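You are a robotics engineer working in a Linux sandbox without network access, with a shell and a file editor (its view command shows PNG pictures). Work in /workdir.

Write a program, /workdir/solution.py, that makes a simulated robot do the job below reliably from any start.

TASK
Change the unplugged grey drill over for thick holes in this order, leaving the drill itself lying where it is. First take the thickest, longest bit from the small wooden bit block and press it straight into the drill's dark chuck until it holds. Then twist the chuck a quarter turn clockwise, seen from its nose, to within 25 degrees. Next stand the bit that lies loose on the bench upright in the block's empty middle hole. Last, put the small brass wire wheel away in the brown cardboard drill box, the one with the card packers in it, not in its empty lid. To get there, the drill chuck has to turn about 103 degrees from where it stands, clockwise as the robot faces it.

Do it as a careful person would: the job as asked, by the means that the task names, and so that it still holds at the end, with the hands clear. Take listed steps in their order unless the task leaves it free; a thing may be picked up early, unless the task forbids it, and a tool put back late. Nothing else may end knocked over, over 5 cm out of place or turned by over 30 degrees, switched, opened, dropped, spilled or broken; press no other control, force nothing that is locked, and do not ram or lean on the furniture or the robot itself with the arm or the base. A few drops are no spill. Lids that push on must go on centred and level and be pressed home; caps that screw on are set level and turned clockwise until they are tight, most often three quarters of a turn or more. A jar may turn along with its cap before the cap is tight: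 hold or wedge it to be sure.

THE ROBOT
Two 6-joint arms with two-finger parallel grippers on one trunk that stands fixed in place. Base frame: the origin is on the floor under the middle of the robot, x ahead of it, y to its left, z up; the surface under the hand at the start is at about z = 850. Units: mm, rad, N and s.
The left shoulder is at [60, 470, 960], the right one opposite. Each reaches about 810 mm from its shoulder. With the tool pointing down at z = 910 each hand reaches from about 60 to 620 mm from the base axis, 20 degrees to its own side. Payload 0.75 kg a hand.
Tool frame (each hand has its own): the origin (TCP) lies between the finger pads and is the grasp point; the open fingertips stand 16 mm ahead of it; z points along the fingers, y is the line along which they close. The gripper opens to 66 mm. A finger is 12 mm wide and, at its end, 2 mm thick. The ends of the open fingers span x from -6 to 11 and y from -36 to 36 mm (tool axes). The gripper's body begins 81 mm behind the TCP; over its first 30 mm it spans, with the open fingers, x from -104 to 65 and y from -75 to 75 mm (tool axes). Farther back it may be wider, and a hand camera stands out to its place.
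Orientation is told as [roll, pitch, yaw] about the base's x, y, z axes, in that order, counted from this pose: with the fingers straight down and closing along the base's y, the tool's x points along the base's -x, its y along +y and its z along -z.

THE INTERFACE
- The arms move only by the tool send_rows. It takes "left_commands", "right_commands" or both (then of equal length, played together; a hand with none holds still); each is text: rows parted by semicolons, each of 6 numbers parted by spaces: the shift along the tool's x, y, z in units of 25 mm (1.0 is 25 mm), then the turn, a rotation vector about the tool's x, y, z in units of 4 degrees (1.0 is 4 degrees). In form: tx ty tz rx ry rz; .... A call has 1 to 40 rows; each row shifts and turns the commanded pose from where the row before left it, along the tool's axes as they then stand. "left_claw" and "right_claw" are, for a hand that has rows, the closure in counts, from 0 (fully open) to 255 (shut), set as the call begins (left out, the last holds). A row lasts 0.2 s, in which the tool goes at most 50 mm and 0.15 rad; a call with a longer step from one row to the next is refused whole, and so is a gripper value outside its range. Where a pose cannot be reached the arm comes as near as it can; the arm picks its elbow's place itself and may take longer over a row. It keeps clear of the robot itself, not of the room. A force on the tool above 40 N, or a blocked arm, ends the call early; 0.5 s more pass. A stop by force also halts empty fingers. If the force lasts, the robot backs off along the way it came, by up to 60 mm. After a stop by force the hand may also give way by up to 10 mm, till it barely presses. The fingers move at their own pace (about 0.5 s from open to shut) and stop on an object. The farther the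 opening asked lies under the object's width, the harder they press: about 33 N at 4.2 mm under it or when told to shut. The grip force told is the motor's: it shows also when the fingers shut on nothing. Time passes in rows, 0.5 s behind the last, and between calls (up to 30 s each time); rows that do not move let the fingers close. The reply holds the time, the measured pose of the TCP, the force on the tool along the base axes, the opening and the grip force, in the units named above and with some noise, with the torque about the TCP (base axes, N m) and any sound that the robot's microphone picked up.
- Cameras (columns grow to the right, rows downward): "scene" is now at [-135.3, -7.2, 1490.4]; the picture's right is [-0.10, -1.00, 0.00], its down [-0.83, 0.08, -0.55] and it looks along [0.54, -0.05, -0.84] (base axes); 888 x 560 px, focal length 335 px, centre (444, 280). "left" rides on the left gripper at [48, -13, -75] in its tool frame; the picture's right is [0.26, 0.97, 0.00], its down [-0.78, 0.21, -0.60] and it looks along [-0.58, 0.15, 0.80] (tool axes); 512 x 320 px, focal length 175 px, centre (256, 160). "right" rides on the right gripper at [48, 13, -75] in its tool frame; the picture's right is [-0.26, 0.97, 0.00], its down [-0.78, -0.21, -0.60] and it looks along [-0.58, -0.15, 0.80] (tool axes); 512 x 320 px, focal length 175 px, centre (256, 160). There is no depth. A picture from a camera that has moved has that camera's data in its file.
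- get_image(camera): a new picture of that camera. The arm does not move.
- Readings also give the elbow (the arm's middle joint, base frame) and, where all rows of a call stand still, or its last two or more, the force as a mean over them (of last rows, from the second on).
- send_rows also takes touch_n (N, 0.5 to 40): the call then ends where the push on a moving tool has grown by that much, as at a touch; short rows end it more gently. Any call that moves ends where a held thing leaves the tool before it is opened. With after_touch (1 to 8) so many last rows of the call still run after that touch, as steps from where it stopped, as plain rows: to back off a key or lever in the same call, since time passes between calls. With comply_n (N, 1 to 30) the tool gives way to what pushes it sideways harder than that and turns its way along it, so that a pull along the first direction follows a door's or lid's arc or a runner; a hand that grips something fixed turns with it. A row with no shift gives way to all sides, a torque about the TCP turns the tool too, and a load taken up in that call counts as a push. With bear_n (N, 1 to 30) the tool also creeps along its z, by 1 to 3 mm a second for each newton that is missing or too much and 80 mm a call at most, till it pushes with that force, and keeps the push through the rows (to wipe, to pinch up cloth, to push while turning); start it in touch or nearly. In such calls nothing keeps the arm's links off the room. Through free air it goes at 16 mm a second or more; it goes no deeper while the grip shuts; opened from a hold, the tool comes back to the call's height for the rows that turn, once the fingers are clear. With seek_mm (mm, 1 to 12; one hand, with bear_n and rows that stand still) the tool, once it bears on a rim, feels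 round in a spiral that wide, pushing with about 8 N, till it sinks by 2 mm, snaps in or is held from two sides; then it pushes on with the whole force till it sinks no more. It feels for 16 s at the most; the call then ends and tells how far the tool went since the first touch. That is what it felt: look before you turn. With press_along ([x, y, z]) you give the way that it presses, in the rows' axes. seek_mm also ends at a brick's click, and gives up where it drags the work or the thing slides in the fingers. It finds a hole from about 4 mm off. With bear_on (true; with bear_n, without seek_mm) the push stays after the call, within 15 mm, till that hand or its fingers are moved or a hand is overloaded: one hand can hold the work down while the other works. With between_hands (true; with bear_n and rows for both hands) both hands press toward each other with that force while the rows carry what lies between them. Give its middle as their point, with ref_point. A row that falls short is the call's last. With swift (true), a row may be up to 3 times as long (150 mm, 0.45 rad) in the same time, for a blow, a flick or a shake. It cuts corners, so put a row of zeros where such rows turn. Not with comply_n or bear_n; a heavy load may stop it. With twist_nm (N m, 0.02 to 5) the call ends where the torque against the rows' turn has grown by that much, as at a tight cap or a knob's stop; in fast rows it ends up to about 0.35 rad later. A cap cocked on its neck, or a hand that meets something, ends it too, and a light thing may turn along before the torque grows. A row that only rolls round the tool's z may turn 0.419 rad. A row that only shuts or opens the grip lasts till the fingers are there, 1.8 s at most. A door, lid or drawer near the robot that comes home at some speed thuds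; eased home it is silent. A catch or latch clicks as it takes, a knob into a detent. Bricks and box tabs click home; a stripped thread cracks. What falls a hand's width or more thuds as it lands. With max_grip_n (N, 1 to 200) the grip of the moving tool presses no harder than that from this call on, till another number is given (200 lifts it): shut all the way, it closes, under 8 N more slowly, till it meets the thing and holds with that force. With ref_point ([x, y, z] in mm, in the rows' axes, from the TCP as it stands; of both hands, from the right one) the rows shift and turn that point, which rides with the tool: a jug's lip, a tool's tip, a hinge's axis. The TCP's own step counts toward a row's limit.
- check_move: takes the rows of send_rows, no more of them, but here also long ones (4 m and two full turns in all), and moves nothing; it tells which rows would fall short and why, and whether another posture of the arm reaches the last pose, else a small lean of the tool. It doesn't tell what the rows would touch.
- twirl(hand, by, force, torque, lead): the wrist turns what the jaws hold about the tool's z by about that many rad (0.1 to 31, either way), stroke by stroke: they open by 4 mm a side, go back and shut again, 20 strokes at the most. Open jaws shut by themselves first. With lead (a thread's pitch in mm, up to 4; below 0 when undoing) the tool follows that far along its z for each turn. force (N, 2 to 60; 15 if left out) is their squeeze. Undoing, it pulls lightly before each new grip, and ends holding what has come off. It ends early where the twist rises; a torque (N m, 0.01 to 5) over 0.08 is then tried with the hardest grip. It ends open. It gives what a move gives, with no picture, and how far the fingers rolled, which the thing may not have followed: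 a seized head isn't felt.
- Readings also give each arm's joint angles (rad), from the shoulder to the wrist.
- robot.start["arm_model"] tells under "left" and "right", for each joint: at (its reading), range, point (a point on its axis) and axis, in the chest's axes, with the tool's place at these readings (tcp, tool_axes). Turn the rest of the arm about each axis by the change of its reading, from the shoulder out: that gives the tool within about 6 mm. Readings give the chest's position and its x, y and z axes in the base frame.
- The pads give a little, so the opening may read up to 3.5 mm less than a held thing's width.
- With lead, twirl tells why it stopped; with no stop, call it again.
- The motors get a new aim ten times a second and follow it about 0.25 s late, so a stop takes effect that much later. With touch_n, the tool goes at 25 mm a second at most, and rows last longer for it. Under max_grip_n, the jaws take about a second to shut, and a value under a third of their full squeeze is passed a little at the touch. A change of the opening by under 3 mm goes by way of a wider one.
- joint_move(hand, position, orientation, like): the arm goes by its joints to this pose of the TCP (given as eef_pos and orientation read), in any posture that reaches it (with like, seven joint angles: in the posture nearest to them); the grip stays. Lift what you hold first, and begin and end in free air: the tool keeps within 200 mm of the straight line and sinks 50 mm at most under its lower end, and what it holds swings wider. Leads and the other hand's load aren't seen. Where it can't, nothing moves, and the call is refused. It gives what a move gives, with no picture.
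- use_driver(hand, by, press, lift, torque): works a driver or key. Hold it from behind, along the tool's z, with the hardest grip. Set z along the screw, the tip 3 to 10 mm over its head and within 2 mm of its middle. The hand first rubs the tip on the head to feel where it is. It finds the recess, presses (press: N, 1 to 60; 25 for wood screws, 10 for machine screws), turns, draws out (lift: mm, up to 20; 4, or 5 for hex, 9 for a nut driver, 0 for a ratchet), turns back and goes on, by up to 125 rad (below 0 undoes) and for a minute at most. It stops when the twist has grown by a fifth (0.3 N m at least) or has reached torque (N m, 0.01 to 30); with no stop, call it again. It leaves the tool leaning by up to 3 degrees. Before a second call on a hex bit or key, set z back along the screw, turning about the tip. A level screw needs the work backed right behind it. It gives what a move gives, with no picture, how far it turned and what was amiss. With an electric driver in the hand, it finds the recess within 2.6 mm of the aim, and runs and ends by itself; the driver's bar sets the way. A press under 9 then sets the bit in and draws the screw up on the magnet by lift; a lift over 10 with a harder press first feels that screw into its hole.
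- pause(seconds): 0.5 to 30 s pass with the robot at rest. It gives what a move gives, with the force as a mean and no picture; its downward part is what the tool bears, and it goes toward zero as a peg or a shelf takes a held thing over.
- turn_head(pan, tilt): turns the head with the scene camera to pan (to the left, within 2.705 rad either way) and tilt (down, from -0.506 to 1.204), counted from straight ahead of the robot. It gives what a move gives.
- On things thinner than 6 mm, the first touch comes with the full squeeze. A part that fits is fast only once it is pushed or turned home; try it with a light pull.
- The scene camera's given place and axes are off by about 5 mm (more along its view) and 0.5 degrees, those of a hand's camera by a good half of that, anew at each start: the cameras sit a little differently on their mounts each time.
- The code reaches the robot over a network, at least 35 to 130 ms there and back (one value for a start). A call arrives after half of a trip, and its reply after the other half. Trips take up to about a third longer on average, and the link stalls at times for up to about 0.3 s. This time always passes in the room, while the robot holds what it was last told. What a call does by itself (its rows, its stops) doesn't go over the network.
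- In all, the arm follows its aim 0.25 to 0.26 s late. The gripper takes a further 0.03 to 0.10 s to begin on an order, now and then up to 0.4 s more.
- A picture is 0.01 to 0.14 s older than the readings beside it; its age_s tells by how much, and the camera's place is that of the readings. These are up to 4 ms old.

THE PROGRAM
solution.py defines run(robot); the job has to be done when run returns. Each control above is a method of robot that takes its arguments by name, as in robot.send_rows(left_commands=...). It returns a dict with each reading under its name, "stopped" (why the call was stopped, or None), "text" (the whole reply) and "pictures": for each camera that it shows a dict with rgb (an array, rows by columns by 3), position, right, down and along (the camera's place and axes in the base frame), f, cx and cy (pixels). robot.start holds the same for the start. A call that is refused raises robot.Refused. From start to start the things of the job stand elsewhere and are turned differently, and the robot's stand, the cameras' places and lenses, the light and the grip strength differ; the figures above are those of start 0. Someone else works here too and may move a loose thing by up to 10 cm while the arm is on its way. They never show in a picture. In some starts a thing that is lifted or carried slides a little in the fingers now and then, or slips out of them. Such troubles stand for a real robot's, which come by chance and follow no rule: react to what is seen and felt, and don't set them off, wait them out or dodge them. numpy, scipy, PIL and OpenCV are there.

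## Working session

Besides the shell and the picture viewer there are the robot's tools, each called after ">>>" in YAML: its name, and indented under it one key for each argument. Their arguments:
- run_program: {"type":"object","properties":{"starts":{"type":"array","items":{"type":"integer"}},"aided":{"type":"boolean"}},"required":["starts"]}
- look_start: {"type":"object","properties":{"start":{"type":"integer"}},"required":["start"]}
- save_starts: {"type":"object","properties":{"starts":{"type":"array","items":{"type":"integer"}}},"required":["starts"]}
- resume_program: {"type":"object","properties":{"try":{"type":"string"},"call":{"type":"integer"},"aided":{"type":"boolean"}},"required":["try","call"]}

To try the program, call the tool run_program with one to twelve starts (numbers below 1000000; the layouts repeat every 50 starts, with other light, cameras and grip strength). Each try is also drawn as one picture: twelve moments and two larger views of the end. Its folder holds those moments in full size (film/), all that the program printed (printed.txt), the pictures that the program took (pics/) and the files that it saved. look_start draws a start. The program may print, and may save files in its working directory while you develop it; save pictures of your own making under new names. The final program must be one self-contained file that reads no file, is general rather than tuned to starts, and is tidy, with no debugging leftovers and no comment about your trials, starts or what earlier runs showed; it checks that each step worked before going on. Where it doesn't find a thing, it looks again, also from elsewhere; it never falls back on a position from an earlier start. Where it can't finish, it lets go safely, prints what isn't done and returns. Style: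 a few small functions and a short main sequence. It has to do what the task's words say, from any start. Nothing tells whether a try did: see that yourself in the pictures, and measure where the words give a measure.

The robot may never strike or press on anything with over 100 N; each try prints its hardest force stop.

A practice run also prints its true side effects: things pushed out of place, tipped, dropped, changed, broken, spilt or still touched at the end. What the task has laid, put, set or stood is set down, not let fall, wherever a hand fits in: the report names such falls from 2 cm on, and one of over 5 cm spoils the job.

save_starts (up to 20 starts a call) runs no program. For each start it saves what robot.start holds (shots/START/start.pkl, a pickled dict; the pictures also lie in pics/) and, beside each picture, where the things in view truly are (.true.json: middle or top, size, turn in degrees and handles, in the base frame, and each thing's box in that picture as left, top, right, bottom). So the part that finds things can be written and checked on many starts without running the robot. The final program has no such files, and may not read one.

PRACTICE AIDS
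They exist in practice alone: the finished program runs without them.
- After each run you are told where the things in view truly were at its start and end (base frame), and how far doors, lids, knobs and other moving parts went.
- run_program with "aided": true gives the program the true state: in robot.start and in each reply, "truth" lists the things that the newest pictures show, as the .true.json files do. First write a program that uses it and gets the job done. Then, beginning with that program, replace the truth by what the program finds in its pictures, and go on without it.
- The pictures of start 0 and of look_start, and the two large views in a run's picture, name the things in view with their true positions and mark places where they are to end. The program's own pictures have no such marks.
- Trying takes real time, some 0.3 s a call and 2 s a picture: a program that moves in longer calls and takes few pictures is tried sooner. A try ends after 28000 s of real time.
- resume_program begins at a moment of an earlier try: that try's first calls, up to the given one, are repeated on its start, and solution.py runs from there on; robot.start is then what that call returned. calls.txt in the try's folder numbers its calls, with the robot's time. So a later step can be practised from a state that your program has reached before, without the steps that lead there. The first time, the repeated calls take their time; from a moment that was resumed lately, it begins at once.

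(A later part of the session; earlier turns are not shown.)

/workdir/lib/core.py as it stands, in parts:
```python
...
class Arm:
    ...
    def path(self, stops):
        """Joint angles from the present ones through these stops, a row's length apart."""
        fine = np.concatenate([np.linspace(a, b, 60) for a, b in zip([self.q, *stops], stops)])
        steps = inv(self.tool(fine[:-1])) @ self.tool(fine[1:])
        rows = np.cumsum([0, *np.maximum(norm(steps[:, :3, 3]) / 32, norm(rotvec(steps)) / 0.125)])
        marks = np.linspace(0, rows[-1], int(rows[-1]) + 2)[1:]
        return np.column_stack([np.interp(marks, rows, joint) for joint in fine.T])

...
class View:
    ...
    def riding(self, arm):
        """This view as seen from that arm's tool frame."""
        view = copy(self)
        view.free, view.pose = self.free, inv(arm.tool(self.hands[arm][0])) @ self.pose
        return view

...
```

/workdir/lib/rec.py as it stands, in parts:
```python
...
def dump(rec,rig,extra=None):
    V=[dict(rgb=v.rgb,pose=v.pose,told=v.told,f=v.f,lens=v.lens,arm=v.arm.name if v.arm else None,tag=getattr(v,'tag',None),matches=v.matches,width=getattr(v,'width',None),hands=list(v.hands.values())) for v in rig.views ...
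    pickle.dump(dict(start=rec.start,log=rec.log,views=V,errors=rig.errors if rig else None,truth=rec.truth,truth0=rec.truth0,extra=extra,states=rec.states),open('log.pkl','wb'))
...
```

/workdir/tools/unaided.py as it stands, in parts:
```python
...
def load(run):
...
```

>>> run_program:
  starts: [503,505,512,526,524,528,540]

```text
start 503: the program ran to its end; ended at 482 s after 295 calls; force stops 0; side effects: none; picture: runs/048_start503/film.png
truly, at the start (base frame, mm): drill chuck nose middle [367.0, 30.0, 883.0], turned 90.0 degrees; drill chuck middle [387.0, 30.0, 883.0], turned to 1.1 degrees (shut 0.0, open 360.0); medium drill bit middle [316.0, -180.0, 853.0], turned -90.0 degrees; bit block slot top [445.0, -328.0, 857.0], turned -19.0 degrees; wire wheel middle [451.0, 239.0, 874.0], turned 22.0 degrees; cardboard drill box top [619.0, 310.0, 853.0], turned -85.0 degrees; thin drill bit middle [405.0, -314.0, 899.0], turned -19.0 degrees; grey drill cord middle [530.0, -156.0, 898.0]; thick drill bit middle [485.0, -342.0, 911.0], turned -19.0 degrees; drill bit block middle [445.0, -328.0, 865.0], turned -19.0 degrees; electric drill middle [494.0, 64.0, 877.0], turned 0.0 degrees; drill trigger middle [525.0, 76.0, 874.0], slid to -0.0 (shut 0.0, open 7.0); drill plug middle [584.0, -100.0, 871.0], turned -90.0 degrees; wood chip middle [543.0, -395.0, 852.0], turned -120.0 degrees; cartridge fuse middle [384.0, -520.0, 857.0], turned -80.0 degrees
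truly, at the end (base frame, mm): drill chuck nose middle [368.0, 36.0, 884.0], turned -93.0 degrees; drill chuck middle [388.0, 35.0, 884.0], turned to -92.5 degrees (shut 0.0, open 360.0); medium drill bit middle [440.0, -329.0, 905.0], turned -161.0 degrees; bit block slot top [440.0, -329.0, 857.0], turned -19.0 degrees; wire wheel middle [589.0, 292.0, 868.0], turned 38.0 degrees; cardboard drill box top [619.0, 310.0, 853.0], turned -85.0 degrees; cartridge fuse middle [384.0, -520.0, 857.0], turned -80.0 degrees; thin drill bit middle [399.0, -315.0, 899.0], turned -20.0 degrees; cartridge fuse middle [384.0, -595.0, 857.0], turned -105.0 degrees; drill bit block middle [440.0, -329.0, 865.0], turned -19.0 degrees; gate battery middle [495.0, -640.0, 897.0], turned -87.0 degrees; wood chip middle [543.0, -395.0, 852.0], turned -120.0 degrees; inner bench outlet switch middle [625.0, -595.0, 1033.0], turned to 0.0 degrees (shut 0.0, open 48.0); cardboard box lid middle [598.0, 565.0, 926.0], turned -85.0 degrees; timber batten middle [300.0, 820.0, 870.0], turned -88.0 degrees; cardboard drill box middle [619.0, 310.0, 887.0], turned -85.0 degrees
truly, parts that move: drill chuck turns from 0 (shut) to 360 (open) degrees: 1.1 at the start, -92.5 to 1.1 on the way, -92.5 at the end; drill trigger slides from 0 (shut) to 7 (open) mm: -0 at the start, -0 to -0 on the way, -0 at the end; inner bench outlet switch turns from 0 (shut) to 48 (open) degrees: 0 at the start, 0 to 0 on the way, 0 at the end; blue charger black clamp lever turns from 0 (shut) to 28 (open) degrees: -0 at the start, -0 to -0 on the way, -0 at the end; multimeter dial turns from 0 (shut) to 180 (open) degrees: 0 at the start, 0 to 0 on the way, 0 at the end
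The job is done.

start 505: the program ran to its end; ended at 464 s after 282 calls; force stops 0; side effects: none; picture: runs/048_start505/film.png
truly, at the start (base frame, mm): drill chuck nose middle [367.0, 30.0, 883.0], turned 90.0 degrees; drill chuck middle [387.0, 30.0, 883.0], turned to 1.1 degrees (shut 0.0, open 360.0); medium drill bit middle [316.0, -180.0, 853.0], turned -90.0 degrees; bit block slot top [375.0, -251.0, 857.0], turned -37.0 degrees; wire wheel middle [250.0, 257.0, 874.0], turned -129.0 degrees; cardboard drill box top [619.0, 310.0, 853.0], turned -85.0 degrees; thin drill bit middle [341.0, -226.0, 899.0], turned -37.0 degrees; thick drill bit middle [409.0, -276.0, 911.0], turned -37.0 degrees; drill bit block middle [375.0, -251.0, 865.0], turned -37.0 degrees; grey drill cord middle [539.0, -166.0, 898.0]; electric drill middle [494.0, 64.0, 877.0], turned 0.0 degrees; drill trigger middle [525.0, 76.0, 874.0], slid to -0.0 (shut 0.0, open 7.0); drill plug middle [584.0, -100.0, 871.0], turned -90.0 degrees
truly, at the end (base frame, mm): drill chuck nose middle [367.0, 34.0, 884.0], turned -92.0 degrees; drill chuck middle [388.0, 34.0, 884.0], turned to -91.7 degrees (shut 0.0, open 360.0); medium drill bit middle [375.0, -250.0, 905.0], turned 164.0 degrees; bit block slot top [376.0, -249.0, 857.0], turned -37.0 degrees; wire wheel middle [605.0, 340.0, 868.0], turned 142.0 degrees; cardboard drill box top [619.0, 310.0, 853.0], turned -85.0 degrees; cartridge fuse middle [384.0, -520.0, 857.0], turned -80.0 degrees; cartridge fuse middle [384.0, -595.0, 857.0], turned -105.0 degrees; thin drill bit middle [343.0, -224.0, 899.0], turned -37.0 degrees; drill bit block middle [376.0, -249.0, 865.0], turned -37.0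 degrees; gate battery middle [495.0, -640.0, 897.0], turned -87.0 degrees; wood chip middle [543.0, -395.0, 852.0], turned -120.0 degrees; inner bench outlet switch middle [625.0, -595.0, 1033.0], turned to 0.0 degrees (shut 0.0, open 48.0); cardboard box lid middle [598.0, 565.0, 926.0], turned -85.0 degrees; timber batten middle [300.0, 820.0, 870.0], turned -88.0 degrees; grey drill cord middle [540.0, -165.0, 897.0]
truly, parts that move: drill chuck turns from 0 (shut) to 360 (open) degrees: 1.1 at the start, -91.7 to 1.1 on the way, -91.7 at the end; drill trigger slides from 0 (shut) to 7 (open) mm: -0 at the start, -0 to -0 on the way, -0 at the end; inner bench outlet switch turns from 0 (shut) to 48 (open) degrees: 0 at the start, 0 to 0 on the way, 0 at the end; blue charger black clamp lever turns from 0 (shut) to 28 (open) degrees: -0 at the start, -0 to -0 on the way, -0 at the end; multimeter dial turns from 0 (shut) to 180 (open) degrees: 0 at the start, 0 to 0 on the way, 0 at the end
The job is done.

start 512: the program ran to its end; ended at 513 s after 345 calls; force stops 0; side effects: none; picture: runs/048_start512/film.png
truly, at the start (base frame, mm): drill chuck nose middle [367.0, -20.0, 883.0], turned 90.0 degrees; drill chuck middle [387.0, -21.0, 883.0], turned to 1.1 degrees (shut 0.0, open 360.0); medium drill bit middle [316.0, -230.0, 853.0], turned -90.0 degrees; bit block slot top [445.0, -356.0, 857.0], turned -168.0 degrees; wire wheel middle [344.0, 129.0, 874.0], turned 165.0 degrees; cardboard drill box top [619.0, 260.0, 853.0], turned -85.0 degrees; thick drill bit middle [404.0, -365.0, 911.0], turned -168.0 degrees; thin drill bit middle [486.0, -348.0, 899.0], turned -167.0 degrees; drill bit block middle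 [445.0, -356.0, 865.0], turned -168.0 degrees; grey drill cord middle [518.0, -199.0, 901.0]; electric drill middle [494.0, 13.0, 877.0], turned 0.0 degrees; drill trigger middle [525.0, 26.0, 874.0], slid to -0.0 (shut 0.0, open 7.0); wood chip middle [543.0, -445.0, 852.0], turned -120.0 degrees; drill plug middle [584.0, -150.0, 871.0], turned -90.0 degrees; cartridge fuse middle [384.0, -570.0, 857.0], turned -80.0 degrees; blue charger plug middle [644.0, -408.0, 868.0], turned 159.0 degrees
truly, at the end (base frame, mm): drill chuck nose middle [369.0, -29.0, 884.0], turned -88.0 degrees; drill chuck middle [390.0, -28.0, 884.0], turned to -96.6 degrees (shut 0.0, open 360.0); medium drill bit middle [441.0, -361.0, 905.0], turned 80.0 degrees; bit block slot top [442.0, -361.0, 857.0], turned -166.0 degrees; wire wheel middle [607.0, 257.0, 867.0], turned 84.0 degrees; cardboard drill box top [619.0, 260.0, 853.0], turned -85.0 degrees; cartridge fuse middle [384.0, -570.0, 857.0], turned -80.0 degrees; drill bit block middle [442.0, -361.0, 865.0], turned -166.0 degrees; cartridge fuse middle [384.0, -645.0, 857.0], turned -105.0 degrees; wood chip middle [543.0, -445.0, 852.0], turned -120.0 degrees; timber batten middle [300.0, 770.0, 870.0], turned -88.0 degrees; gate battery middle [495.0, -690.0, 897.0], turned -87.0 degrees; cardboard box lid middle [598.0, 515.0, 926.0], turned -85.0 degrees; grey drill cord middle [517.0, -198.0, 901.0]; inner bench outlet switch middle [625.0, -645.0, 1033.0], turned to 0.0 degrees (shut 0.0, open 48.0); marked pine block middle [490.0, 750.0, 867.0], turned -86.0 degrees
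truly, parts that move: drill chuck turns from 0 (shut) to 360 (open) degrees: 1.1 at the start, -96.6 to 1.1 on the way, -96.6 at the end; drill trigger slides from 0 (shut) to 7 (open) mm: -0 at the start, -0 to -0 on the way, -0 at the end; inner bench outlet switch turns from 0 (shut) to 48 (open) degrees: 0 at the start, 0 to 0 on the way, 0 at the end; blue charger black clamp lever turns from 0 (shut) to 28 (open) degrees: -0 at the start, -0 to -0 on the way, -0 at the end; multimeter dial turns from 0 (shut) to 180 (open) degrees: 0 at the start, 0 to 0 on the way, 0 at the end
Trying to twist the chuck a quarter turn: the right arm was stopped (stopped in row 3 (right hand): the held thing left the tool; the commanded pose is now the measured one)
The job is done.

start 526: the program ran to its end; ended at 448 s after 295 calls; force stops 0; side effects: none; picture: runs/048_start526/film.png
truly, at the start (base frame, mm): drill chuck nose middle [367.0, 29.0, 883.0], turned 90.0 degrees; drill chuck middle [388.0, 29.0, 883.0], turned to 1.0 degrees (shut 0.0, open 360.0); medium drill bit middle [316.0, -180.0, 853.0], turned -90.0 degrees; bit block slot top [348.0, -92.0, 857.0], turned -165.0 degrees; wire wheel middle [393.0, 212.0, 874.0], turned -96.0 degrees; cardboard drill box top [619.0, 310.0, 853.0], turned -85.0 degrees; thick drill bit middle [307.0, -103.0, 911.0], turned -165.0 degrees; thin drill bit middle [389.0, -81.0, 899.0], turned -165.0 degrees; drill bit block middle [348.0, -92.0, 865.0], turned -165.0 degrees; electric drill middle [494.0, 63.0, 877.0], turned 0.0 degrees; grey drill cord middle [534.0, -148.0, 892.0]; drill trigger middle [525.0, 75.0, 874.0], slid to -0.0 (shut 0.0, open 7.0); drill plug middle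 [584.0, -100.0, 871.0], turned -90.0 degrees; cardboard drill box middle [619.0, 310.0, 887.0], turned -85.0 degrees
truly, at the end (base frame, mm): drill chuck nose middle [368.0, 27.0, 884.0], turned -90.0 degrees; drill chuck middle [388.0, 27.0, 884.0], turned to -92.2 degrees (shut 0.0, open 360.0); medium drill bit middle [346.0, -95.0, 905.0], turned 34.0 degrees; bit block slot top [346.0, -95.0, 857.0], turned -165.0 degrees; wire wheel middle [603.0, 341.0, 868.0], turned -174.0 degrees; cardboard drill box top [619.0, 310.0, 853.0], turned -85.0 degrees; cartridge fuse middle [384.0, -520.0, 857.0], turned -80.0 degrees; cartridge fuse middle [384.0, -595.0, 857.0], turned -105.0 degrees; gate battery middle [495.0, -640.0, 897.0], turned -87.0 degrees; wood chip middle [543.0, -395.0, 852.0], turned -120.0 degrees; inner bench outlet switch middle [625.0, -595.0, 1033.0], turned to 0.0 degrees (shut 0.0, open 48.0); cardboard box lid middle [598.0, 565.0, 926.0], turned -85.0 degrees; drill bit block middle [346.0, -95.0, 865.0], turned -165.0 degrees; timber batten middle [300.0, 820.0, 870.0], turned -88.0 degrees; thin drill bit middle [386.0, -84.0, 899.0], turned -165.0 degrees; cardboard drill box middle [619.0, 310.0, 887.0], turned -85.0 degrees
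truly, parts that move: drill chuck turns from 0 (shut) to 360 (open) degrees: 1 at the start, -92.2 to 1.5 on the way, -92.2 at the end; drill trigger slides from 0 (shut) to 7 (open) mm: -0 at the start, -0 to -0 on the way, -0 at the end; inner bench outlet switch turns from 0 (shut) to 48 (open) degrees: 0 at the start, 0 to 0 on the way, 0 at the end; multimeter dial turns from 0 (shut) to 180 (open) degrees: 0 at the start, 0 to 0 on the way, 0 at the end; blue charger black clamp lever turns from 0 (shut) to 28 (open) degrees: -0 at the start, -0 to -0 on the way, -0 at the end; blue charger red clamp lever turns from 0 (shut) to 28 (open) degrees: -0 at the start, -0 to -0 on the way, -0 at the end; charge rate knob turns from 0 (shut) to 120 (open) degrees: 60 at the start, 60 to 60 on the way, 60 at the end
The job is done.

start 524: the program ran to its end; ended at 502 s after 298 calls; force stops 0; side effects: none; picture: runs/048_start524/film.png
truly, at the start (base frame, mm): drill chuck nose middle [355.0, -66.0, 874.0], turned 92.0 degrees; drill chuck middle [374.0, -73.0, 877.0], turned to 12.8 degrees (shut 0.0, open 360.0); medium drill bit middle [316.0, -280.0, 853.0], turned -90.0 degrees; bit block slot top [462.0, -232.0, 857.0], turned 106.0 degrees; wire wheel middle [451.0, 176.0, 874.0], turned -57.0 degrees; cardboard drill box top [619.0, 210.0, 853.0], turned -85.0 degrees; thick drill bit middle [450.0, -192.0, 911.0], turned 106.0 degrees; thin drill bit middle [473.0, -272.0, 899.0], turned 106.0 degrees; electric drill middle [485.0, -79.0, 892.0], turned -21.0 degrees; drill bit block middle [462.0, -232.0, 865.0], turned 106.0 degrees; drill trigger middle [518.0, -78.0, 896.0], slid to -0.0 (shut 0.0, open 7.0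); grey drill cord middle [547.0, -80.0, 911.0]; drill plug middle [567.0, -214.0, 872.0], turned -102.0 degrees; cardboard drill box middle [619.0, 210.0, 887.0], turned -85.0 degrees
truly, at the end (base frame, mm): drill chuck nose middle [364.0, -65.0, 874.0], turned -107.0 degrees; drill chuck middle [383.0, -71.0, 876.0], turned to -84.4 degrees (shut 0.0, open 360.0); medium drill bit middle [462.0, -236.0, 905.0], turned 39.0 degrees; bit block slot top [461.0, -236.0, 857.0], turned 105.0 degrees; wire wheel middle [606.0, 205.0, 868.0], turned 86.0 degrees; cardboard drill box top [619.0, 210.0, 853.0], turned -85.0 degrees; cartridge fuse middle [384.0, -620.0, 857.0], turned -80.0 degrees; thin drill bit middle [473.0, -277.0, 899.0], turned 106.0 degrees; timber batten middle [300.0, 720.0, 870.0], turned -88.0 degrees; cartridge fuse middle [384.0, -695.0, 857.0], turned -105.0 degrees; drill bit block middle [461.0, -236.0, 865.0], turned 105.0 degrees; wood chip middle [543.0, -495.0, 852.0], turned -120.0 degrees; cardboard box lid middle [598.0, 465.0, 926.0], turned -85.0 degrees; marked pine block middle [490.0, 700.0, 867.0], turned -86.0 degrees; gate battery middle [495.0, -740.0, 897.0], turned -87.0 degrees
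truly, parts that move: drill chuck turns from 0 (shut) to 360 (open) degrees: 12.8 at the start, -84.5 to 15 on the way, -84.4 at the end; drill trigger slides from 0 (shut) to 7 (open) mm: -0 at the start, -0 to 1.4 on the way, -0 at the end; blue charger black clamp lever turns from 0 (shut) to 28 (open) degrees: -0 at the start, -0 to -0 on the way, -0 at the end; start key slides from 0 (shut) to 2 (open) mm: -0 at the start, -0 to -0 on the way, -0 at the end; multimeter dial turns from 0 (shut) to 180 (open) degrees: 0 at the start, 0 to 0 on the way, 0 at the end; charge rate knob turns from 0 (shut) to 120 (open) degrees: 60 at the start, 60 to 60 on the way, 60 at the end
Trying to stand the loose bit in the block's middle hole: the loose bit is no longer where it was
The job is done.

start 528: the program ran to its end; ended at 451 s after 273 calls; force stops 0; side effects: none; picture: runs/048_start528/film.png
truly, at the start (base frame, mm): drill chuck nose middle [355.0, -66.0, 874.0], turned 92.0 degrees; drill chuck middle [374.0, -73.0, 877.0], turned to 12.8 degrees (shut 0.0, open 360.0); medium drill bit middle [316.0, -280.0, 853.0], turned -90.0 degrees; bit block slot top [444.0, -284.0, 857.0], turned -132.0 degrees; wire wheel middle [406.0, 144.0, 874.0], turned -172.0 degrees; cardboard drill box top [619.0, 210.0, 853.0], turned -85.0 degrees; thick drill bit middle [416.0, -315.0, 911.0], turned -132.0 degrees; thin drill bit middle [472.0, -253.0, 899.0], turned -132.0 degrees; drill bit block middle [444.0, -284.0, 865.0], turned -132.0 degrees; electric drill middle [485.0, -79.0, 892.0], turned -21.0 degrees; drill trigger middle [518.0, -78.0, 896.0], slid to -0.0 (shut 0.0, open 7.0); grey drill cord middle [547.0, -80.0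, 911.0]; drill plug middle [567.0, -214.0, 872.0], turned -102.0 degrees; cardboard drill box middle [619.0, 210.0, 887.0], turned -85.0 degrees
truly, at the end (base frame, mm): drill chuck nose middle [358.0, -63.0, 875.0], turned -111.0 degrees; drill chuck middle [377.0, -70.0, 877.0], turned to -83.5 degrees (shut 0.0, open 360.0); medium drill bit middle [440.0, -284.0, 905.0], turned -178.0 degrees; bit block slot top [440.0, -284.0, 857.0], turned -133.0 degrees; wire wheel middle [605.0, 209.0, 867.0], turned 95.0 degrees; cardboard drill box top [619.0, 211.0, 853.0], turned -85.0 degrees; cartridge fuse middle [384.0, -620.0, 857.0], turned -80.0 degrees; drill bit block middle [440.0, -284.0, 865.0], turned -133.0 degrees; timber batten middle [300.0, 720.0, 870.0], turned -88.0 degrees; cartridge fuse middle [384.0, -695.0, 857.0], turned -105.0 degrees; wood chip middle [543.0, -495.0, 852.0], turned -120.0 degrees; cardboard box lid middle [598.0, 465.0, 926.0], turned -85.0 degrees; marked pine block middle [490.0, 700.0, 867.0], turned -86.0 degrees; gate battery middle [495.0, -740.0, 897.0], turned -87.0 degrees; drill plug middle [571.0, -211.0, 872.0], turned -99.0 degrees
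truly, parts that move: drill chuck turns from 0 (shut) to 360 (open) degrees: 12.8 at the start, -83.5 to 13.2 on the way, -83.5 at the end; drill trigger slides from 0 (shut) to 7 (open) mm: -0 at the start, -0 to -0 on the way, -0 at the end; blue charger black clamp lever turns from 0 (shut) to 28 (open) degrees: -0 at the start, -0 to -0 on the way, -0 at the end; multimeter dial turns from 0 (shut) to 180 (open) degrees: 0 at the start, 0 to 0 on the way, 0 at the end; charge rate knob turns from 0 (shut) to 120 (open) degrees: 60 at the start, 60 to 60 on the way, 60 at the end
The job is done.

start 540: the program ran to its end; ended at 676 s after 444 calls; force stops 0; side effects: bit tipped; picture: runs/048_start540/film.png
truly, at the start (base frame, mm): drill chuck nose middle [405.0, -15.0, 874.0], turned 92.0 degrees; drill chuck middle [424.0, -23.0, 876.0], turned to 12.8 degrees (shut 0.0, open 360.0); medium drill bit middle [366.0, -230.0, 853.0], turned -90.0 degrees; bit block slot top [530.0, -174.0, 857.0], turned 94.0 degrees; wire wheel middle [362.0, 157.0, 874.0], turned -126.0 degrees; cardboard drill box top [669.0, 260.0, 853.0], turned -85.0 degrees; thick drill bit middle [527.0, -131.0, 911.0], turned 94.0 degrees; thin drill bit middle [534.0, -216.0, 899.0], turned 95.0 degrees; drill bit block middle [530.0, -174.0, 865.0], turned 94.0 degrees; electric drill middle [535.0, -29.0, 892.0], turned -21.0 degrees; drill trigger middle [568.0, -28.0, 896.0], slid to -0.0 (shut 0.0, open 7.0); grey drill cord middle [597.0, -30.0, 911.0]; drill plug middle [617.0, -164.0, 872.0], turned -102.0 degrees
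truly, at the end (base frame, mm): drill chuck nose middle [418.0, -12.0, 875.0], turned -110.0 degrees; drill chuck middle [438.0, -18.0, 877.0], turned to -61.0 degrees (shut 0.0, open 360.0); medium drill bit middle [366.0, -230.0, 853.0], turned -90.0 degrees; bit block slot top [530.0, -173.0, 857.0], turned 94.0 degrees; wire wheel middle [373.0, -49.0, 874.0], turned -120.0 degrees; cardboard drill box top [669.0, 260.0, 853.0], turned -85.0 degrees; thick drill bit middle [388.0, -293.0, 854.0], turned 10.0 degrees; cartridge fuse middle [434.0, -570.0, 857.0], turned -80.0 degrees; cartridge fuse middle [434.0, -645.0, 857.0], turned -105.0 degrees; timber batten middle [350.0, 770.0, 870.0], turned -88.0 degrees; wood chip middle [593.0, -445.0, 852.0], turned -120.0 degrees; gate battery middle [545.0, -690.0, 897.0], turned -87.0 degrees; cardboard box lid middle [648.0, 515.0, 926.0], turned -85.0 degrees; drill bit block middle [530.0, -173.0, 865.0], turned 94.0 degrees
truly, parts that move: drill chuck turns from 0 (shut) to 360 (open) degrees: 12.8 at the start, -61 to 15 on the way, -61 at the end; drill trigger slides from 0 (shut) to 7 (open) mm: -0 at the start, -0 to 5.9 on the way, -0 at the end; blue charger black clamp lever turns from 0 (shut) to 28 (open) degrees: -0 at the start, -0 to -0 on the way, -0 at the end; start key slides from 0 (shut) to 2 (open) mm: -0 at the start, -0 to -0 on the way, -0 at the end; multimeter dial turns from 0 (shut) to 180 (open) degrees: 0 at the start, 0 to 0 on the way, 0 at the end
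Trying to press the thick bit into the chuck: the thick bit does not go home in the chuck
Trying to press the thick bit into the chuck: the thick bit is not to be made out in the hand
Trying to press the thick bit into the chuck: the thick bit does not go home in the chuck
Trying to press the thick bit into the chuck: the thick bit does not go home in the chuck
Trying to press the thick bit into the chuck: the thick bit does not go home in the chuck
Trying to press the thick bit into the chuck: the thick bit is not to be made out in the hand
Trying to press the thick bit into the chuck: the thick bit does not go home in the chuck
Trying to press the thick bit into the chuck: the thick bit does not go home in the chuck
Not done: press the thick bit into the chuck; twist the chuck a quarter turn; stand the loose bit in the block's middle hole; put the wire wheel in the drill box
```

View /workdir/runs/048_start540/film.png

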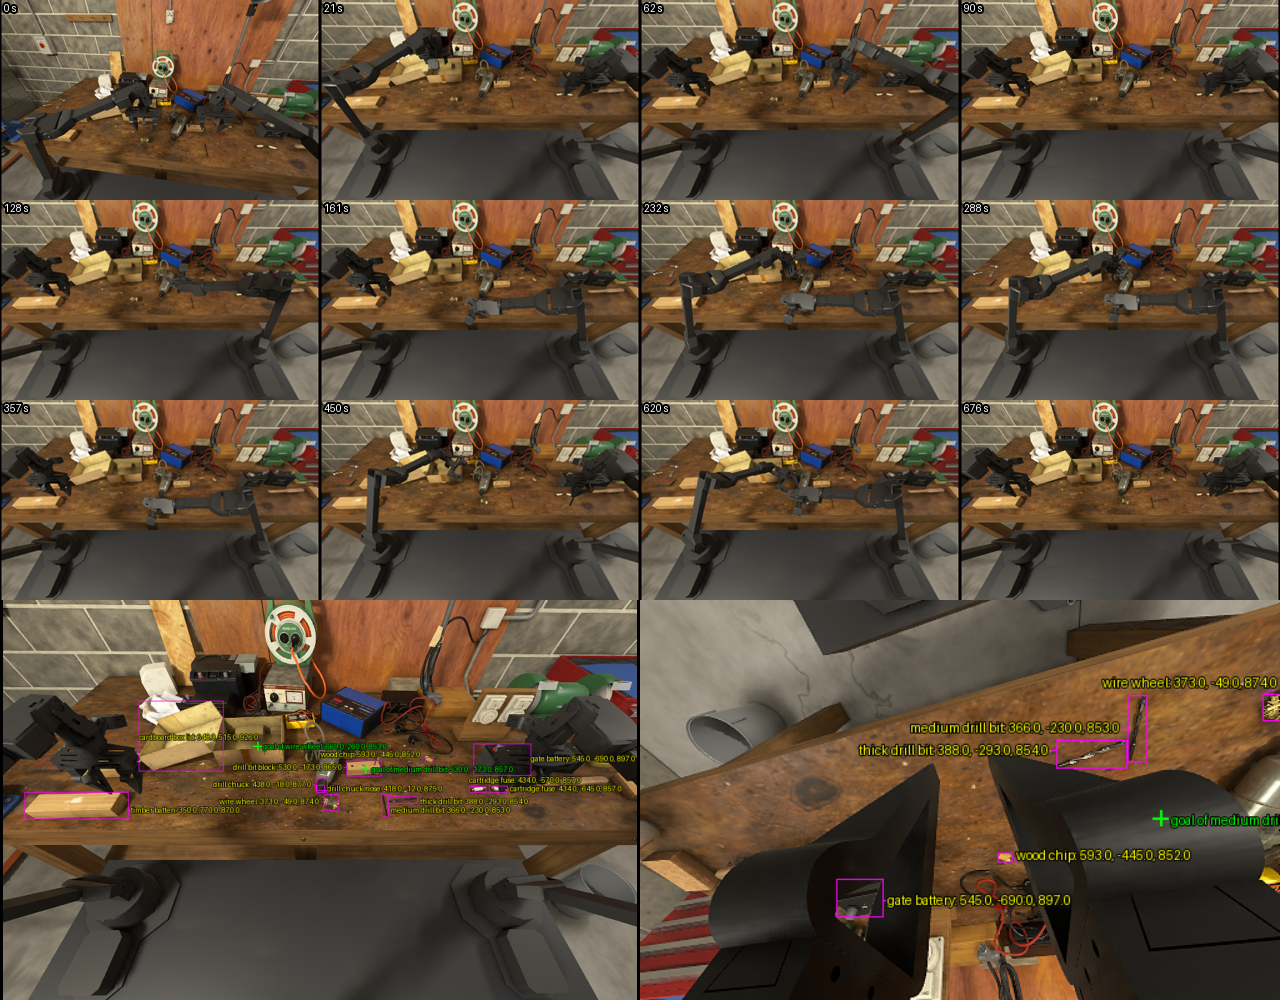

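```bash
cd /workdir; ls runs/048_start540; cat tools/unaided.py; sed -n 60,200p runs/048_start540/calls.txt | cut -c1-200
```

```text
calls.txt
film
film.png
pics
printed.txt
solution.py
"""unaided.py RUN : rebuild calibrated views of an untraced run from its pictures"""
import sys,glob,json,pickle,os;sys.path.insert(0,'/workdir/lib')
from core import *
np.set_printoptions(precision=1,suppress=True,linewidth=200)
def load(run):
    d=f'/workdir/runs/{run}/pics/'
    def pic(f):
        j=json.load(open(f[:-3]+'json'));j['rgb']=cv2.imread(f)[...,::-1].copy();return j
    class R: start=pickle.load(open('/workdir/shots/%d/start.pkl'%(int(run.split('start')[1])%50),'rb'))
    room=Room(R);V={}
    for f in sorted(glob.glob(d+'*.png')):
        n,cam=os.path.basename(f)[:-4].split('_');n=int(n)
        if n==0:continue
        p=pic(f);arm=getattr(room,cam) if cam!='scene' else None
        if arm: arm.q=arm.read_joints(camera_pose(p)@inv(arm.mount))
        if room.reference is None:
            for a in room.arms:a.q=a.joints(room.high_pose(a,*room.PARK))
        if n>85: room.right.width=7
        v=V[n]=View(p,arm,room.arms);room.views.append(v)
        if room.reference is None: room.reference,room.reference_grain=v,v.grain()
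        if arm and n<105: room.match(v)
    room.calibrate();room.calibrate()
    return room,V
if __name__=='__main__':
    room,V=load(sys.argv[1]);a,b=map(int,sys.argv[2:4]);arm=room.right
    first=[V[int(x)] for x in sys.argv[4:6]]
    drill=max((fit(DRILL,g,first) for s,g in candidates(DRILL,first)[:3]),key=lambda p:clearness(DRILL,p,first))
    hold=None
    for n in range(a,b):
        if n in V and n+1 in V and V[n].arm is room.right and V[n+1].arm is room.left:
            vs=[V[n],V[n+1]];vs[0].hands=vs[1].hands
            drill=fit(NOSE,fit(DRILL,drill,vs,(1.5,4,4,.02,.01,0)),vs);rid=[v.riding(arm) for v in vs]
            if hold is None: hold=max((fit(THICK_BIT,bit_hold(PADS,50,r),rid,(5,2,8,.04,.1,0)) for r in (55,70,85)),key=lambda h:clearness(THICK_BIT,h,rid));hold=fit(THICK_BIT,hold,rid,(1,1,2,.02,.02,0))
            hold=fit(THICK_BIT,hold,rid,(2,1,0,.015,.04,0))
            rel=inv(drill)@arm.tool(vs[0].hands[arm][0])@hold
            print(n,'drill',drill[:3,3],np.degrees([np.arctan2(drill[1,2],drill[0,2]),np.arcsin(drill[2,2])]),'tip',rel[:3,3],'ang',np.degrees(rel[:2,2]),'hold',hold[:3,3],'%.1f'%np.degrees(np.arccos(hold[2,2])),'c %.2f %.2f'%(clearness(DRILL,drill,vs),clearness(THICK_BIT,hold,rid)))
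60 115.5 s send_rows
61 116.6 s pause
62 116.7 s get_image
63 120.5 s send_rows
64 126.9 s send_rows
65 128.0 s pause
66 128.0 s get_image
67 130.4 s send_rows
68 131.2 s joint_move
69 132.0 s joint_move
70 132.8 s joint_move
71 133.7 s joint_move
72 135.1 s send_rows
73 137.7 s send_rows
74 141.6 s send_rows
75 142.7 s pause
76 142.7 s get_image
77 146.9 s send_rows
78 148.0 s pause
79 148.1 s get_image
80 153.2 s send_rows
81 160.5 s send_rows
82 161.3 s joint_move
83 162.4 s pause
84 162.5 s get_image
85 167.1 s send_rows
86 168.3 s pause
87 168.4 s get_image
88 168.9 s get_image
89 169.0 s get_image
90 170.8 s send_rows
91 170.9 s get_image
92 171.0 s get_image
93 172.1 s joint_move
94 172.9 s joint_move
95 173.7 s joint_move
96 174.5 s joint_move
97 175.3 s joint_move
98 176.2 s joint_move
99 176.3 s get_image
100 176.3 s get_image
101 177.5 s joint_move
102 177.5 s get_image
103 177.7 s get_image
104 178.8 s joint_move
105 178.9 s get_image
106 178.9 s get_image
107 180.1 s joint_move
108 180.2 s get_image
109 180.2 s get_image
110 182.4 s send_rows
111 188.3 s send_rows
112 189.3 s pause
113 189.4 s get_image
114 191.2 s send_rows
115 192.3 s pause
116 192.5 s get_image
117 195.0 s send_rows
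118 196.6 s send_rows
119 197.7 s send_rows
120 198.8 s pause
121 198.9 s get_image
122 203.7 s send_rows
123 204.7 s pause
124 204.8 s get_image
125 210.0 s send_rows
126 211.9 s send_rows
127 212.7 s joint_move
128 213.8 s pause
129 213.9 s get_image
130 219.3 s send_rows
131 220.4 s pause
132 220.4 s get_image
133 221.9 s send_rows
134 224.1 s send_rows
135 226.3 s send_rows
136 227.9 s send_rows
137 230.6 s send_rows
138 231.7 s pause
139 231.8 s get_image
140 237.1 s send_rows
141 238.1 s pause
142 238.2 s get_image
143 243.0 s send_rows
144 244.4 s send_rows
145 245.2 s joint_move
146 246.3 s pause
147 246.3 s get_image
148 251.9 s send_rows
149 252.9 s pause
150 253.0 s get_image
151 253.3 s get_image
152 253.4 s get_image
153 255.2 s send_rows
154 255.3 s get_image
155 255.4 s get_image
156 256.5 s joint_move
157 257.3 s joint_move
158 258.1 s joint_move
159 259.0 s joint_move
160 259.8 s joint_move
161 260.6 s joint_move
162 261.4 s joint_move
163 262.4 s joint_move
164 263.3 s joint_move
165 264.1 s joint_move
166 264.2 s get_image
167 264.3 s get_image
168 265.4 s joint_move
169 265.5 s get_image
170 265.6 s get_image
171 266.8 s joint_move
172 266.9 s get_image
173 267.0 s get_image
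174 268.2 s joint_move
175 268.2 s get_image
176 268.3 s get_image
177 270.4 s send_rows
178 273.4 s send_rows
179 274.5 s pause
180 274.6 s get_image
181 280.4 s send_rows
182 281.5 s pause
183 281.6 s get_image
184 284.3 s send_rows
185 285.9 s send_rows
186 286.9 s send_rows
187 288.0 s pause
188 288.1 s get_image
189 294.4 s send_rows
190 295.5 s pause
191 295.6 s get_image
192 300.5 s send_rows
193 302.7 s send_rows
194 303.5 s joint_move
195 304.6 s pause
196 304.7 s get_image
197 309.5 s send_rows
198 310.6 s pause
199 310.7 s get_image
200 311.1 s get_image
```

```bash
cd /workdir && timeout 500 python3 tools/unaided.py 048_start540 84 440 76 79 2>&1 | tail -60; ls runs/048_start540/pics | grep png | tr '\n' ' '
```

```text
Traceback (most recent call last):
  File "/workdir/tools/unaided.py", line 26, in <module>
    first=[V[int(x)] for x in sys.argv[4:6]]
           ~^^^^^^^^
KeyError: 76
000_left.png 000_right.png 000_scene.png 007_scene.png 010_left.png 014_left.png 018_left.png 021_left.png 025_left.png 029_left.png 033_left.png 038_right.png 041_right.png 045_right.png 048_right.png 052_right.png 056_right.png 060_right.png 062_scene.png 063_scene.png 066_right.png 070_right.png 075_right.png 081_right.png 093_left.png 096_left.png 103_right.png 106_left.png 107_right.png 108_left.png 111_right.png 112_left.png 119_right.png 120_left.png 122_right.png 123_left.png 125_right.png 126_left.png 129_right.png 130_left.png 134_left.png 138_left.png 143_left.png 147_left.png 152_right.png 156_left.png 164_left.png 167_left.png 173_right.png 176_left.png 177_right.png 178_left.png 180_right.png 181_left.png 193_right.png 194_left.png 196_right.png 197_left.png 199_right.png 200_left.png 202_right.png 203_left.png 208_left.png 211_left.png 217_left.png 220_left.png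 226_right.png 229_left.png 230_right.png 231_left.png 233_right.png 234_left.png 246_right.png 247_left.png 249_right.png 250_left.png 254_left.png 257_left.png 263_left.png 266_left.png 272_right.png 275_left.png 276_right.png 277_left.png 279_right.png 280_left.png 286_right.png 287_left.png 289_right.png 290_left.png 292_right.png 293_left.png 296_right.png 297_left.png 299_right.png 300_left.png 302_right.png 303_left.png 307_left.png 310_left.png 316_left.png 319_left.png 325_left.png 338_left.png 342_left.png 347_right.png 350_left.png 358_left.png 361_left.png 367_right.png 370_left.png 371_right.png 372_left.png 374_right.png 375_left.png 382_right.png 383_left.png 385_right.png 386_left.png 388_right.png 389_left.png 391_right.png 392_left.png 394_right.png 395_left.png 397_right.png 398_left.png 403_left.png 406_left.png 411_left.png 414_left.png 420_left.png 435_left.png 438_left.png 443_right.png 446_left.png 447_right.png 448_left.png 450_right.png 451_left.png 464_right.png 465_left.png 467_right.png 468_left.png 472_left.png 475_left.png 488_scene.png 
```

```bash
cd /workdir && timeout 500 python3 tools/unaided.py 048_start540 100 480 93 96 2>&1 | tail -60
```

```text
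107 drill [400.1 -10.1 874.5] [-21.2   5.9] tip [-15.6  -3.8 -24.4] ang [-25.   -7.6] hold [41.  -0.7 45.5] 39.5 c 0.53 0.54
111 drill [400.  -10.6 874.3] [-20.6   6. ] tip [-15.3  -9.  -11.2] ang [-24.4 -10.4] hold [41.  -0.6 45.5] 39.1 c 0.49 0.49
119 drill [400.2 -10.6 874. ] [-20.7   5.9] tip [-13.3  -8.1   1.9] ang [-25.2 -12. ] hold [40.4 -0.7 46. ] 37.6 c 0.46 0.49
122 drill [400.2 -10.7 874. ] [-20.6   6.1] tip [-12.1  -9.9   4.3] ang [-24.4 -12.2] hold [40.4 -0.6 46. ] 37.9 c 0.46 0.45
125 drill [400.  -11.4 873.6] [-20.3   6.1] tip [-12.7 -11.1   6.7] ang [-24.  -13.6] hold [37.3 -0.7 48.4] 35.2 c 0.45 0.46
129 drill [400.  -11.2 874.1] [-20.2   6.1] tip [-11.6 -14.    9.7] ang [-23.3 -15.5] hold [34.  -1.  50.8] 32.0 c 0.48 0.46
177 drill [399.4 -10.8 873.8] [-20.8   6.4] tip [-12.   -3.6 -23.8] ang [-35.8  -9.7] hold [34.3 -0.7 50.5] 30.9 c 0.47 0.51
180 drill [399.6 -11.1 874.1] [-20.7   6.2] tip [-12.7  -4.6  -3.7] ang [-34.3 -10. ] hold [34.4 -0.9 50.5] 31.5 c 0.49 0.43
193 drill [401.5 -11.7 875.9] [-18.6   5.2] tip [-20.4  -5.3   4.2] ang [-37.6  -9. ] hold [32.8 -0.7 51.5] 29.4 c 0.41 0.38
196 drill [402.3 -11.9 873.8] [-18.    6.2] tip [-18.3  -5.4   5.8] ang [-37.2 -10.2] hold [32.2 -0.9 51.8] 29.1 c 0.46 0.39
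199 drill [402.5 -12.8 874.1] [-17.2   6. ] tip [-21.2  -6.    9. ] ang [-34.6 -11.1] hold [31.7 -0.9 52.1] 28.6 c 0.51 0.36
202 drill [402.6 -13.4 875.2] [-17.8   5.4] tip [-20.8 -10.6  11.4] ang [-33.6 -11.7] hold [28.2 -0.4 54. ] 24.9 c 0.55 0.36
230 drill [403.8 -10.8 874.2] [-18.1   6. ] tip [-18.4  -8.1 -21.3] ang [-38.3 -10.4] hold [32.5 -0.5 52. ] 26.6 c 0.53 0.43
233 drill [403.7 -10.6 874.4] [-18.1   6.2] tip [-20.4  -6.1  -6. ] ang [-34.7  -9.5] hold [34.2 -1.1 51.1] 27.0 c 0.50 0.40
246 drill [403.6 -11.  873.8] [-17.7   6.2] tip [-17.6  -5.1   5.9] ang [-28.6  -7.2] hold [35.4 -0.9 50.6] 31.4 c 0.51 0.39
249 drill [404.8 -11.3 872.4] [-17.5   6.4] tip [-9.3 -4.8 10.8] ang [-26.   -5.7] hold [36.2  0.5 50.1] 32.1 c 0.49 0.28
276 drill [403.8 -10.5 873.6] [-16.3   6.8] tip [-16.9  -6.8 -24.6] ang [-32.   -6.9] hold [33.7 -0.3 51.7] 28.7 c 0.53 0.45
279 drill [403.7 -10.9 873.8] [-15.9   6.8] tip [-19.3  -7.9  -7. ] ang [-33.8  -7.6] hold [34.6 -0.8 51.2] 29.7 c 0.50 0.39
286 drill [404.2 -11.  873.8] [-16.4   6.8] tip [-19.7  -6.2   5.8] ang [-31.  -8.] hold [35.5 -0.9 50.6] 31.5 c 0.50 0.38
289 drill [405.5  -9.6 874.7] [-13.8   6.1] tip [-20.6  -4.7   6.9] ang [-31.8  -6.6] hold [32.1 -0.8 52.7] 27.9 c 0.49 0.35
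292 drill [405.9 -11.5 873.3] [-13.3   6.4] tip [-21.1  -6.7  11.5] ang [-29.8  -7.4] hold [31.7 -0.  53. ] 27.4 c 0.49 0.32
296 drill [408.7 -14.2 874.3] [-6.7  6. ] tip [-17.5  -8.4  14.2] ang [-25.5  -2.5] hold [30.9 -0.9 53.4] 28.2 c 0.54 0.29
299 drill [407.4 -15.4 876. ] [-8.8  7.3] tip [-24.   -8.4  16.2] ang [-28.4 -10.1] hold [29.9 -0.8 53.9] 25.5 c 0.35 0.36
302 drill [415.7  -7.1 872.8] [-9.   6.5] tip [-18.4   2.7  12.8] ang [-26.6  -9.2] hold [27.9 -0.7 54.9] 25.7 c 0.55 0.33
371 drill [413.6 -16.7 874.7] [-11.2   5.8] tip [-15.6  -8.5 -19.4] ang [-35.8  -8.1] hold [29.1 -0.5 54.3] 24.1 c 0.55 0.43
374 drill [413.8 -16.3 874.8] [-12.    5.5] tip [-21.3  -7.3  -5.8] ang [-39.7 -11.1] hold [28.6 -0.4 54.5] 23.2 c 0.58 0.31
382 drill [414.4 -18.2 874.7] [-8.6  5.4] tip [-22.4  -7.2   9.4] ang [-39.6  -9.3] hold [28.1 -0.8 54.7] 22.7 c 0.55 0.39
385 drill [414.2 -19.7 874.8] [-7.5  5.5] tip [-23.   -8.5  10.2] ang [-39.  -10.6] hold [26.9 -0.8 55.2] 21.8 c 0.49 0.38
388 drill [414.3 -21.  874.4] [-7.2  5.8] tip [-22.2  -9.3  10.3] ang [-38. -11.] hold [24.3 -0.8 56.2] 19.8 c 0.52 0.35
391 drill [414.5 -22.4 874.5] [-6.6  5.7] tip [-22.4 -10.8  10.9] ang [-38.3 -11.8] hold [22.1 -0.6 57. ] 15.7 c 0.55 0.39
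394 drill [414.5 -24.8 874.5] [-5.9  5.7] tip [-22.7 -10.   10.8] ang [-39.2 -11.7] hold [21.  -0.5 57.4] 14.3 c 0.56 0.39
397 drill [415.8 -29.9 875.1] [-3.2  5.2] tip [-23.5 -11.4  11.2] ang [-40.  -10.5] hold [19.6 -0.7 57.7] 13.2 c 0.58 0.42
447 drill [409.4 -16.9 870.8] [-5.6  7.6] tip [-15.4 -16.4 -19.7] ang [-46.8  -6.7] hold [20.5 -0.3 57.5] 14.3 c 0.15 0.48
450 drill [411.6  -9.6 874.2] [-9.6  6.7] tip [-21.3 -10.4 -10.3] ang [-46.2 -10.3] hold [20.1 -0.4 57.6] 14.4 c 0.45 0.35
464 drill [411.7  -8.8 874.3] [-13.5   6. ] tip [-21.3  -6.6   5. ] ang [-43.8 -11.9] hold [21.4 -0.7 57.3] 16.0 c 0.54 0.41
467 drill [412.2  -8.6 874.2] [-14.8   5.6] tip [-18.2 -10.2   3.7] ang [-44.8 -12.6] hold [17.  -0.5 58.5] 10.6 c 0.67 0.39
```

```bash
cd /workdir && python3 - <<'E'
import cv2,numpy as np
d='runs/048_start540/pics/'
ns=['107_right','108_left','119_right','120_left','129_right','130_left']
im=[cv2.resize(cv2.imread(d+n+'.png'),None,fx=1.5,fy=1.5) for n in ns]
cv2.imwrite('/tmp/m.png',np.vstack([np.hstack(im[i:i+2]) for i in range(0,6,2)]))
E
```

```text
(no output)
```

View /tmp/m.png

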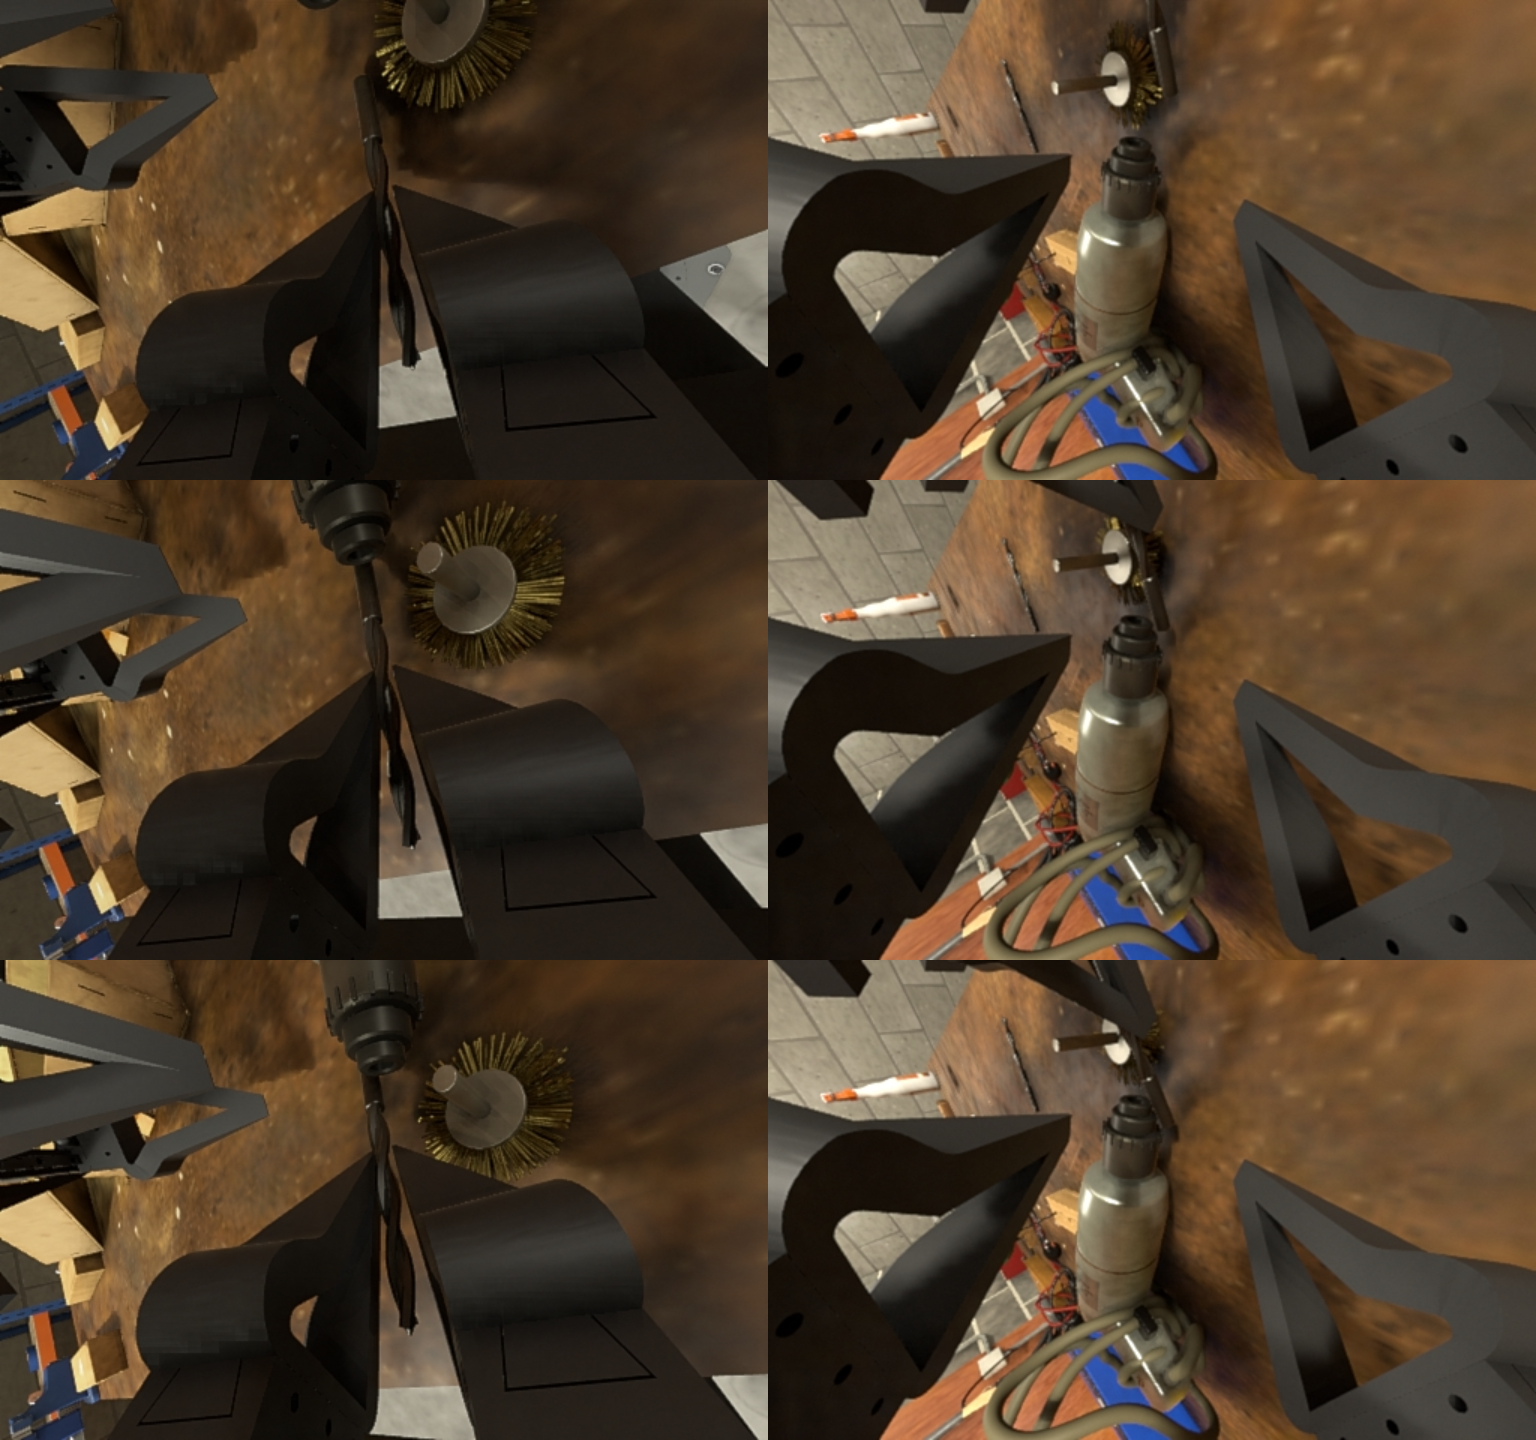

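```bash
cd /workdir && nproc && cat > tools/gauges.py <<'E'
"""gauges.py RUN... : cache riding views of every gauge in these runs"""
import sys;sys.path.insert(0,'/workdir/tools')
from unaided import *
from multiprocessing import Pool
def one(run):
    room,V=load(run);arm=room.right;ns=sorted(V);out=[]
    for i,n in enumerate(ns[:-3]):
        a,b,c,d=(V[m] for m in ns[i:i+4])
        if n>85 and a.arm is arm and b.arm is room.left and 3<=ns[i+1]-n<=5:
            if c.arm is arm and ns[i+2]-ns[i+1]==1: kind,vs='thick',[a,b]
            elif c.arm is room.left and d.arm is arm and ns[i+2]-ns[i+1]<=5: kind,vs='loose',[a,b,c]
            else: kind,vs='thick?',[a,b]
            rid=[v.riding(arm) for v in vs]
            out.append((run,n,kind,[dict(rgb=v.rgb,f=v.f,lens=v.lens,pose=v.pose,free=v.free) for v in rid]))
    pickle.dump(out,open(f'/tmp/gauge_{run}.pkl','wb'));return run,[(o[1],o[2]) for o in out]
if __name__=='__main__':
    cv2.setNumThreads(1)
    with Pool(4) as p:
        for r in p.imap(one,sys.argv[1:]):print(r,flush=True)
E
OMP_NUM_THREADS=1 OPENBLAS_NUM_THREADS=1 timeout 560 python3 tools/gauges.py $(ls runs | grep -E '^04[58]_')
```

```text
2
('045_start324', [(101, 'thick'), (208, 'thick'), (356, 'loose')])
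('045_start325', [(100, 'thick'), (229, 'loose')])
('045_start327', [(101, 'thick'), (243, 'loose')])
('045_start334', [(97, 'thick'), (212, 'loose')])
('045_start336', [(101, 'thick'), (220, 'loose')])
('045_start337', [(100, 'thick'), (229, 'loose')])
('045_start338', [(101, 'thick?'), (150, 'thick'), (282, 'thick'), (451, 'loose'), (496, 'loose')])
('045_start342', [(101, 'thick'), (228, 'loose')])
('045_start346', [(98, 'thick'), (249, 'loose')])
('045_start349', [(101, 'thick'), (225, 'loose')])
('048_start503', [(99, 'thick'), (233, 'loose')])
('048_start505', [(101, 'thick'), (217, 'loose')])
('048_start512', [(97, 'thick'), (260, 'loose')])
('048_start524', [(99, 'thick'), (236, 'loose')])
('048_start526', [(100, 'thick'), (231, 'loose')])
('048_start528', [(102, 'thick'), (207, 'loose')])
('048_start540', [(103, 'thick'), (152, 'thick?'), (173, 'thick'), (226, 'thick'), (272, 'thick'), (347, 'thick?'), (367, 'thick'), (443, 'thick')])
```

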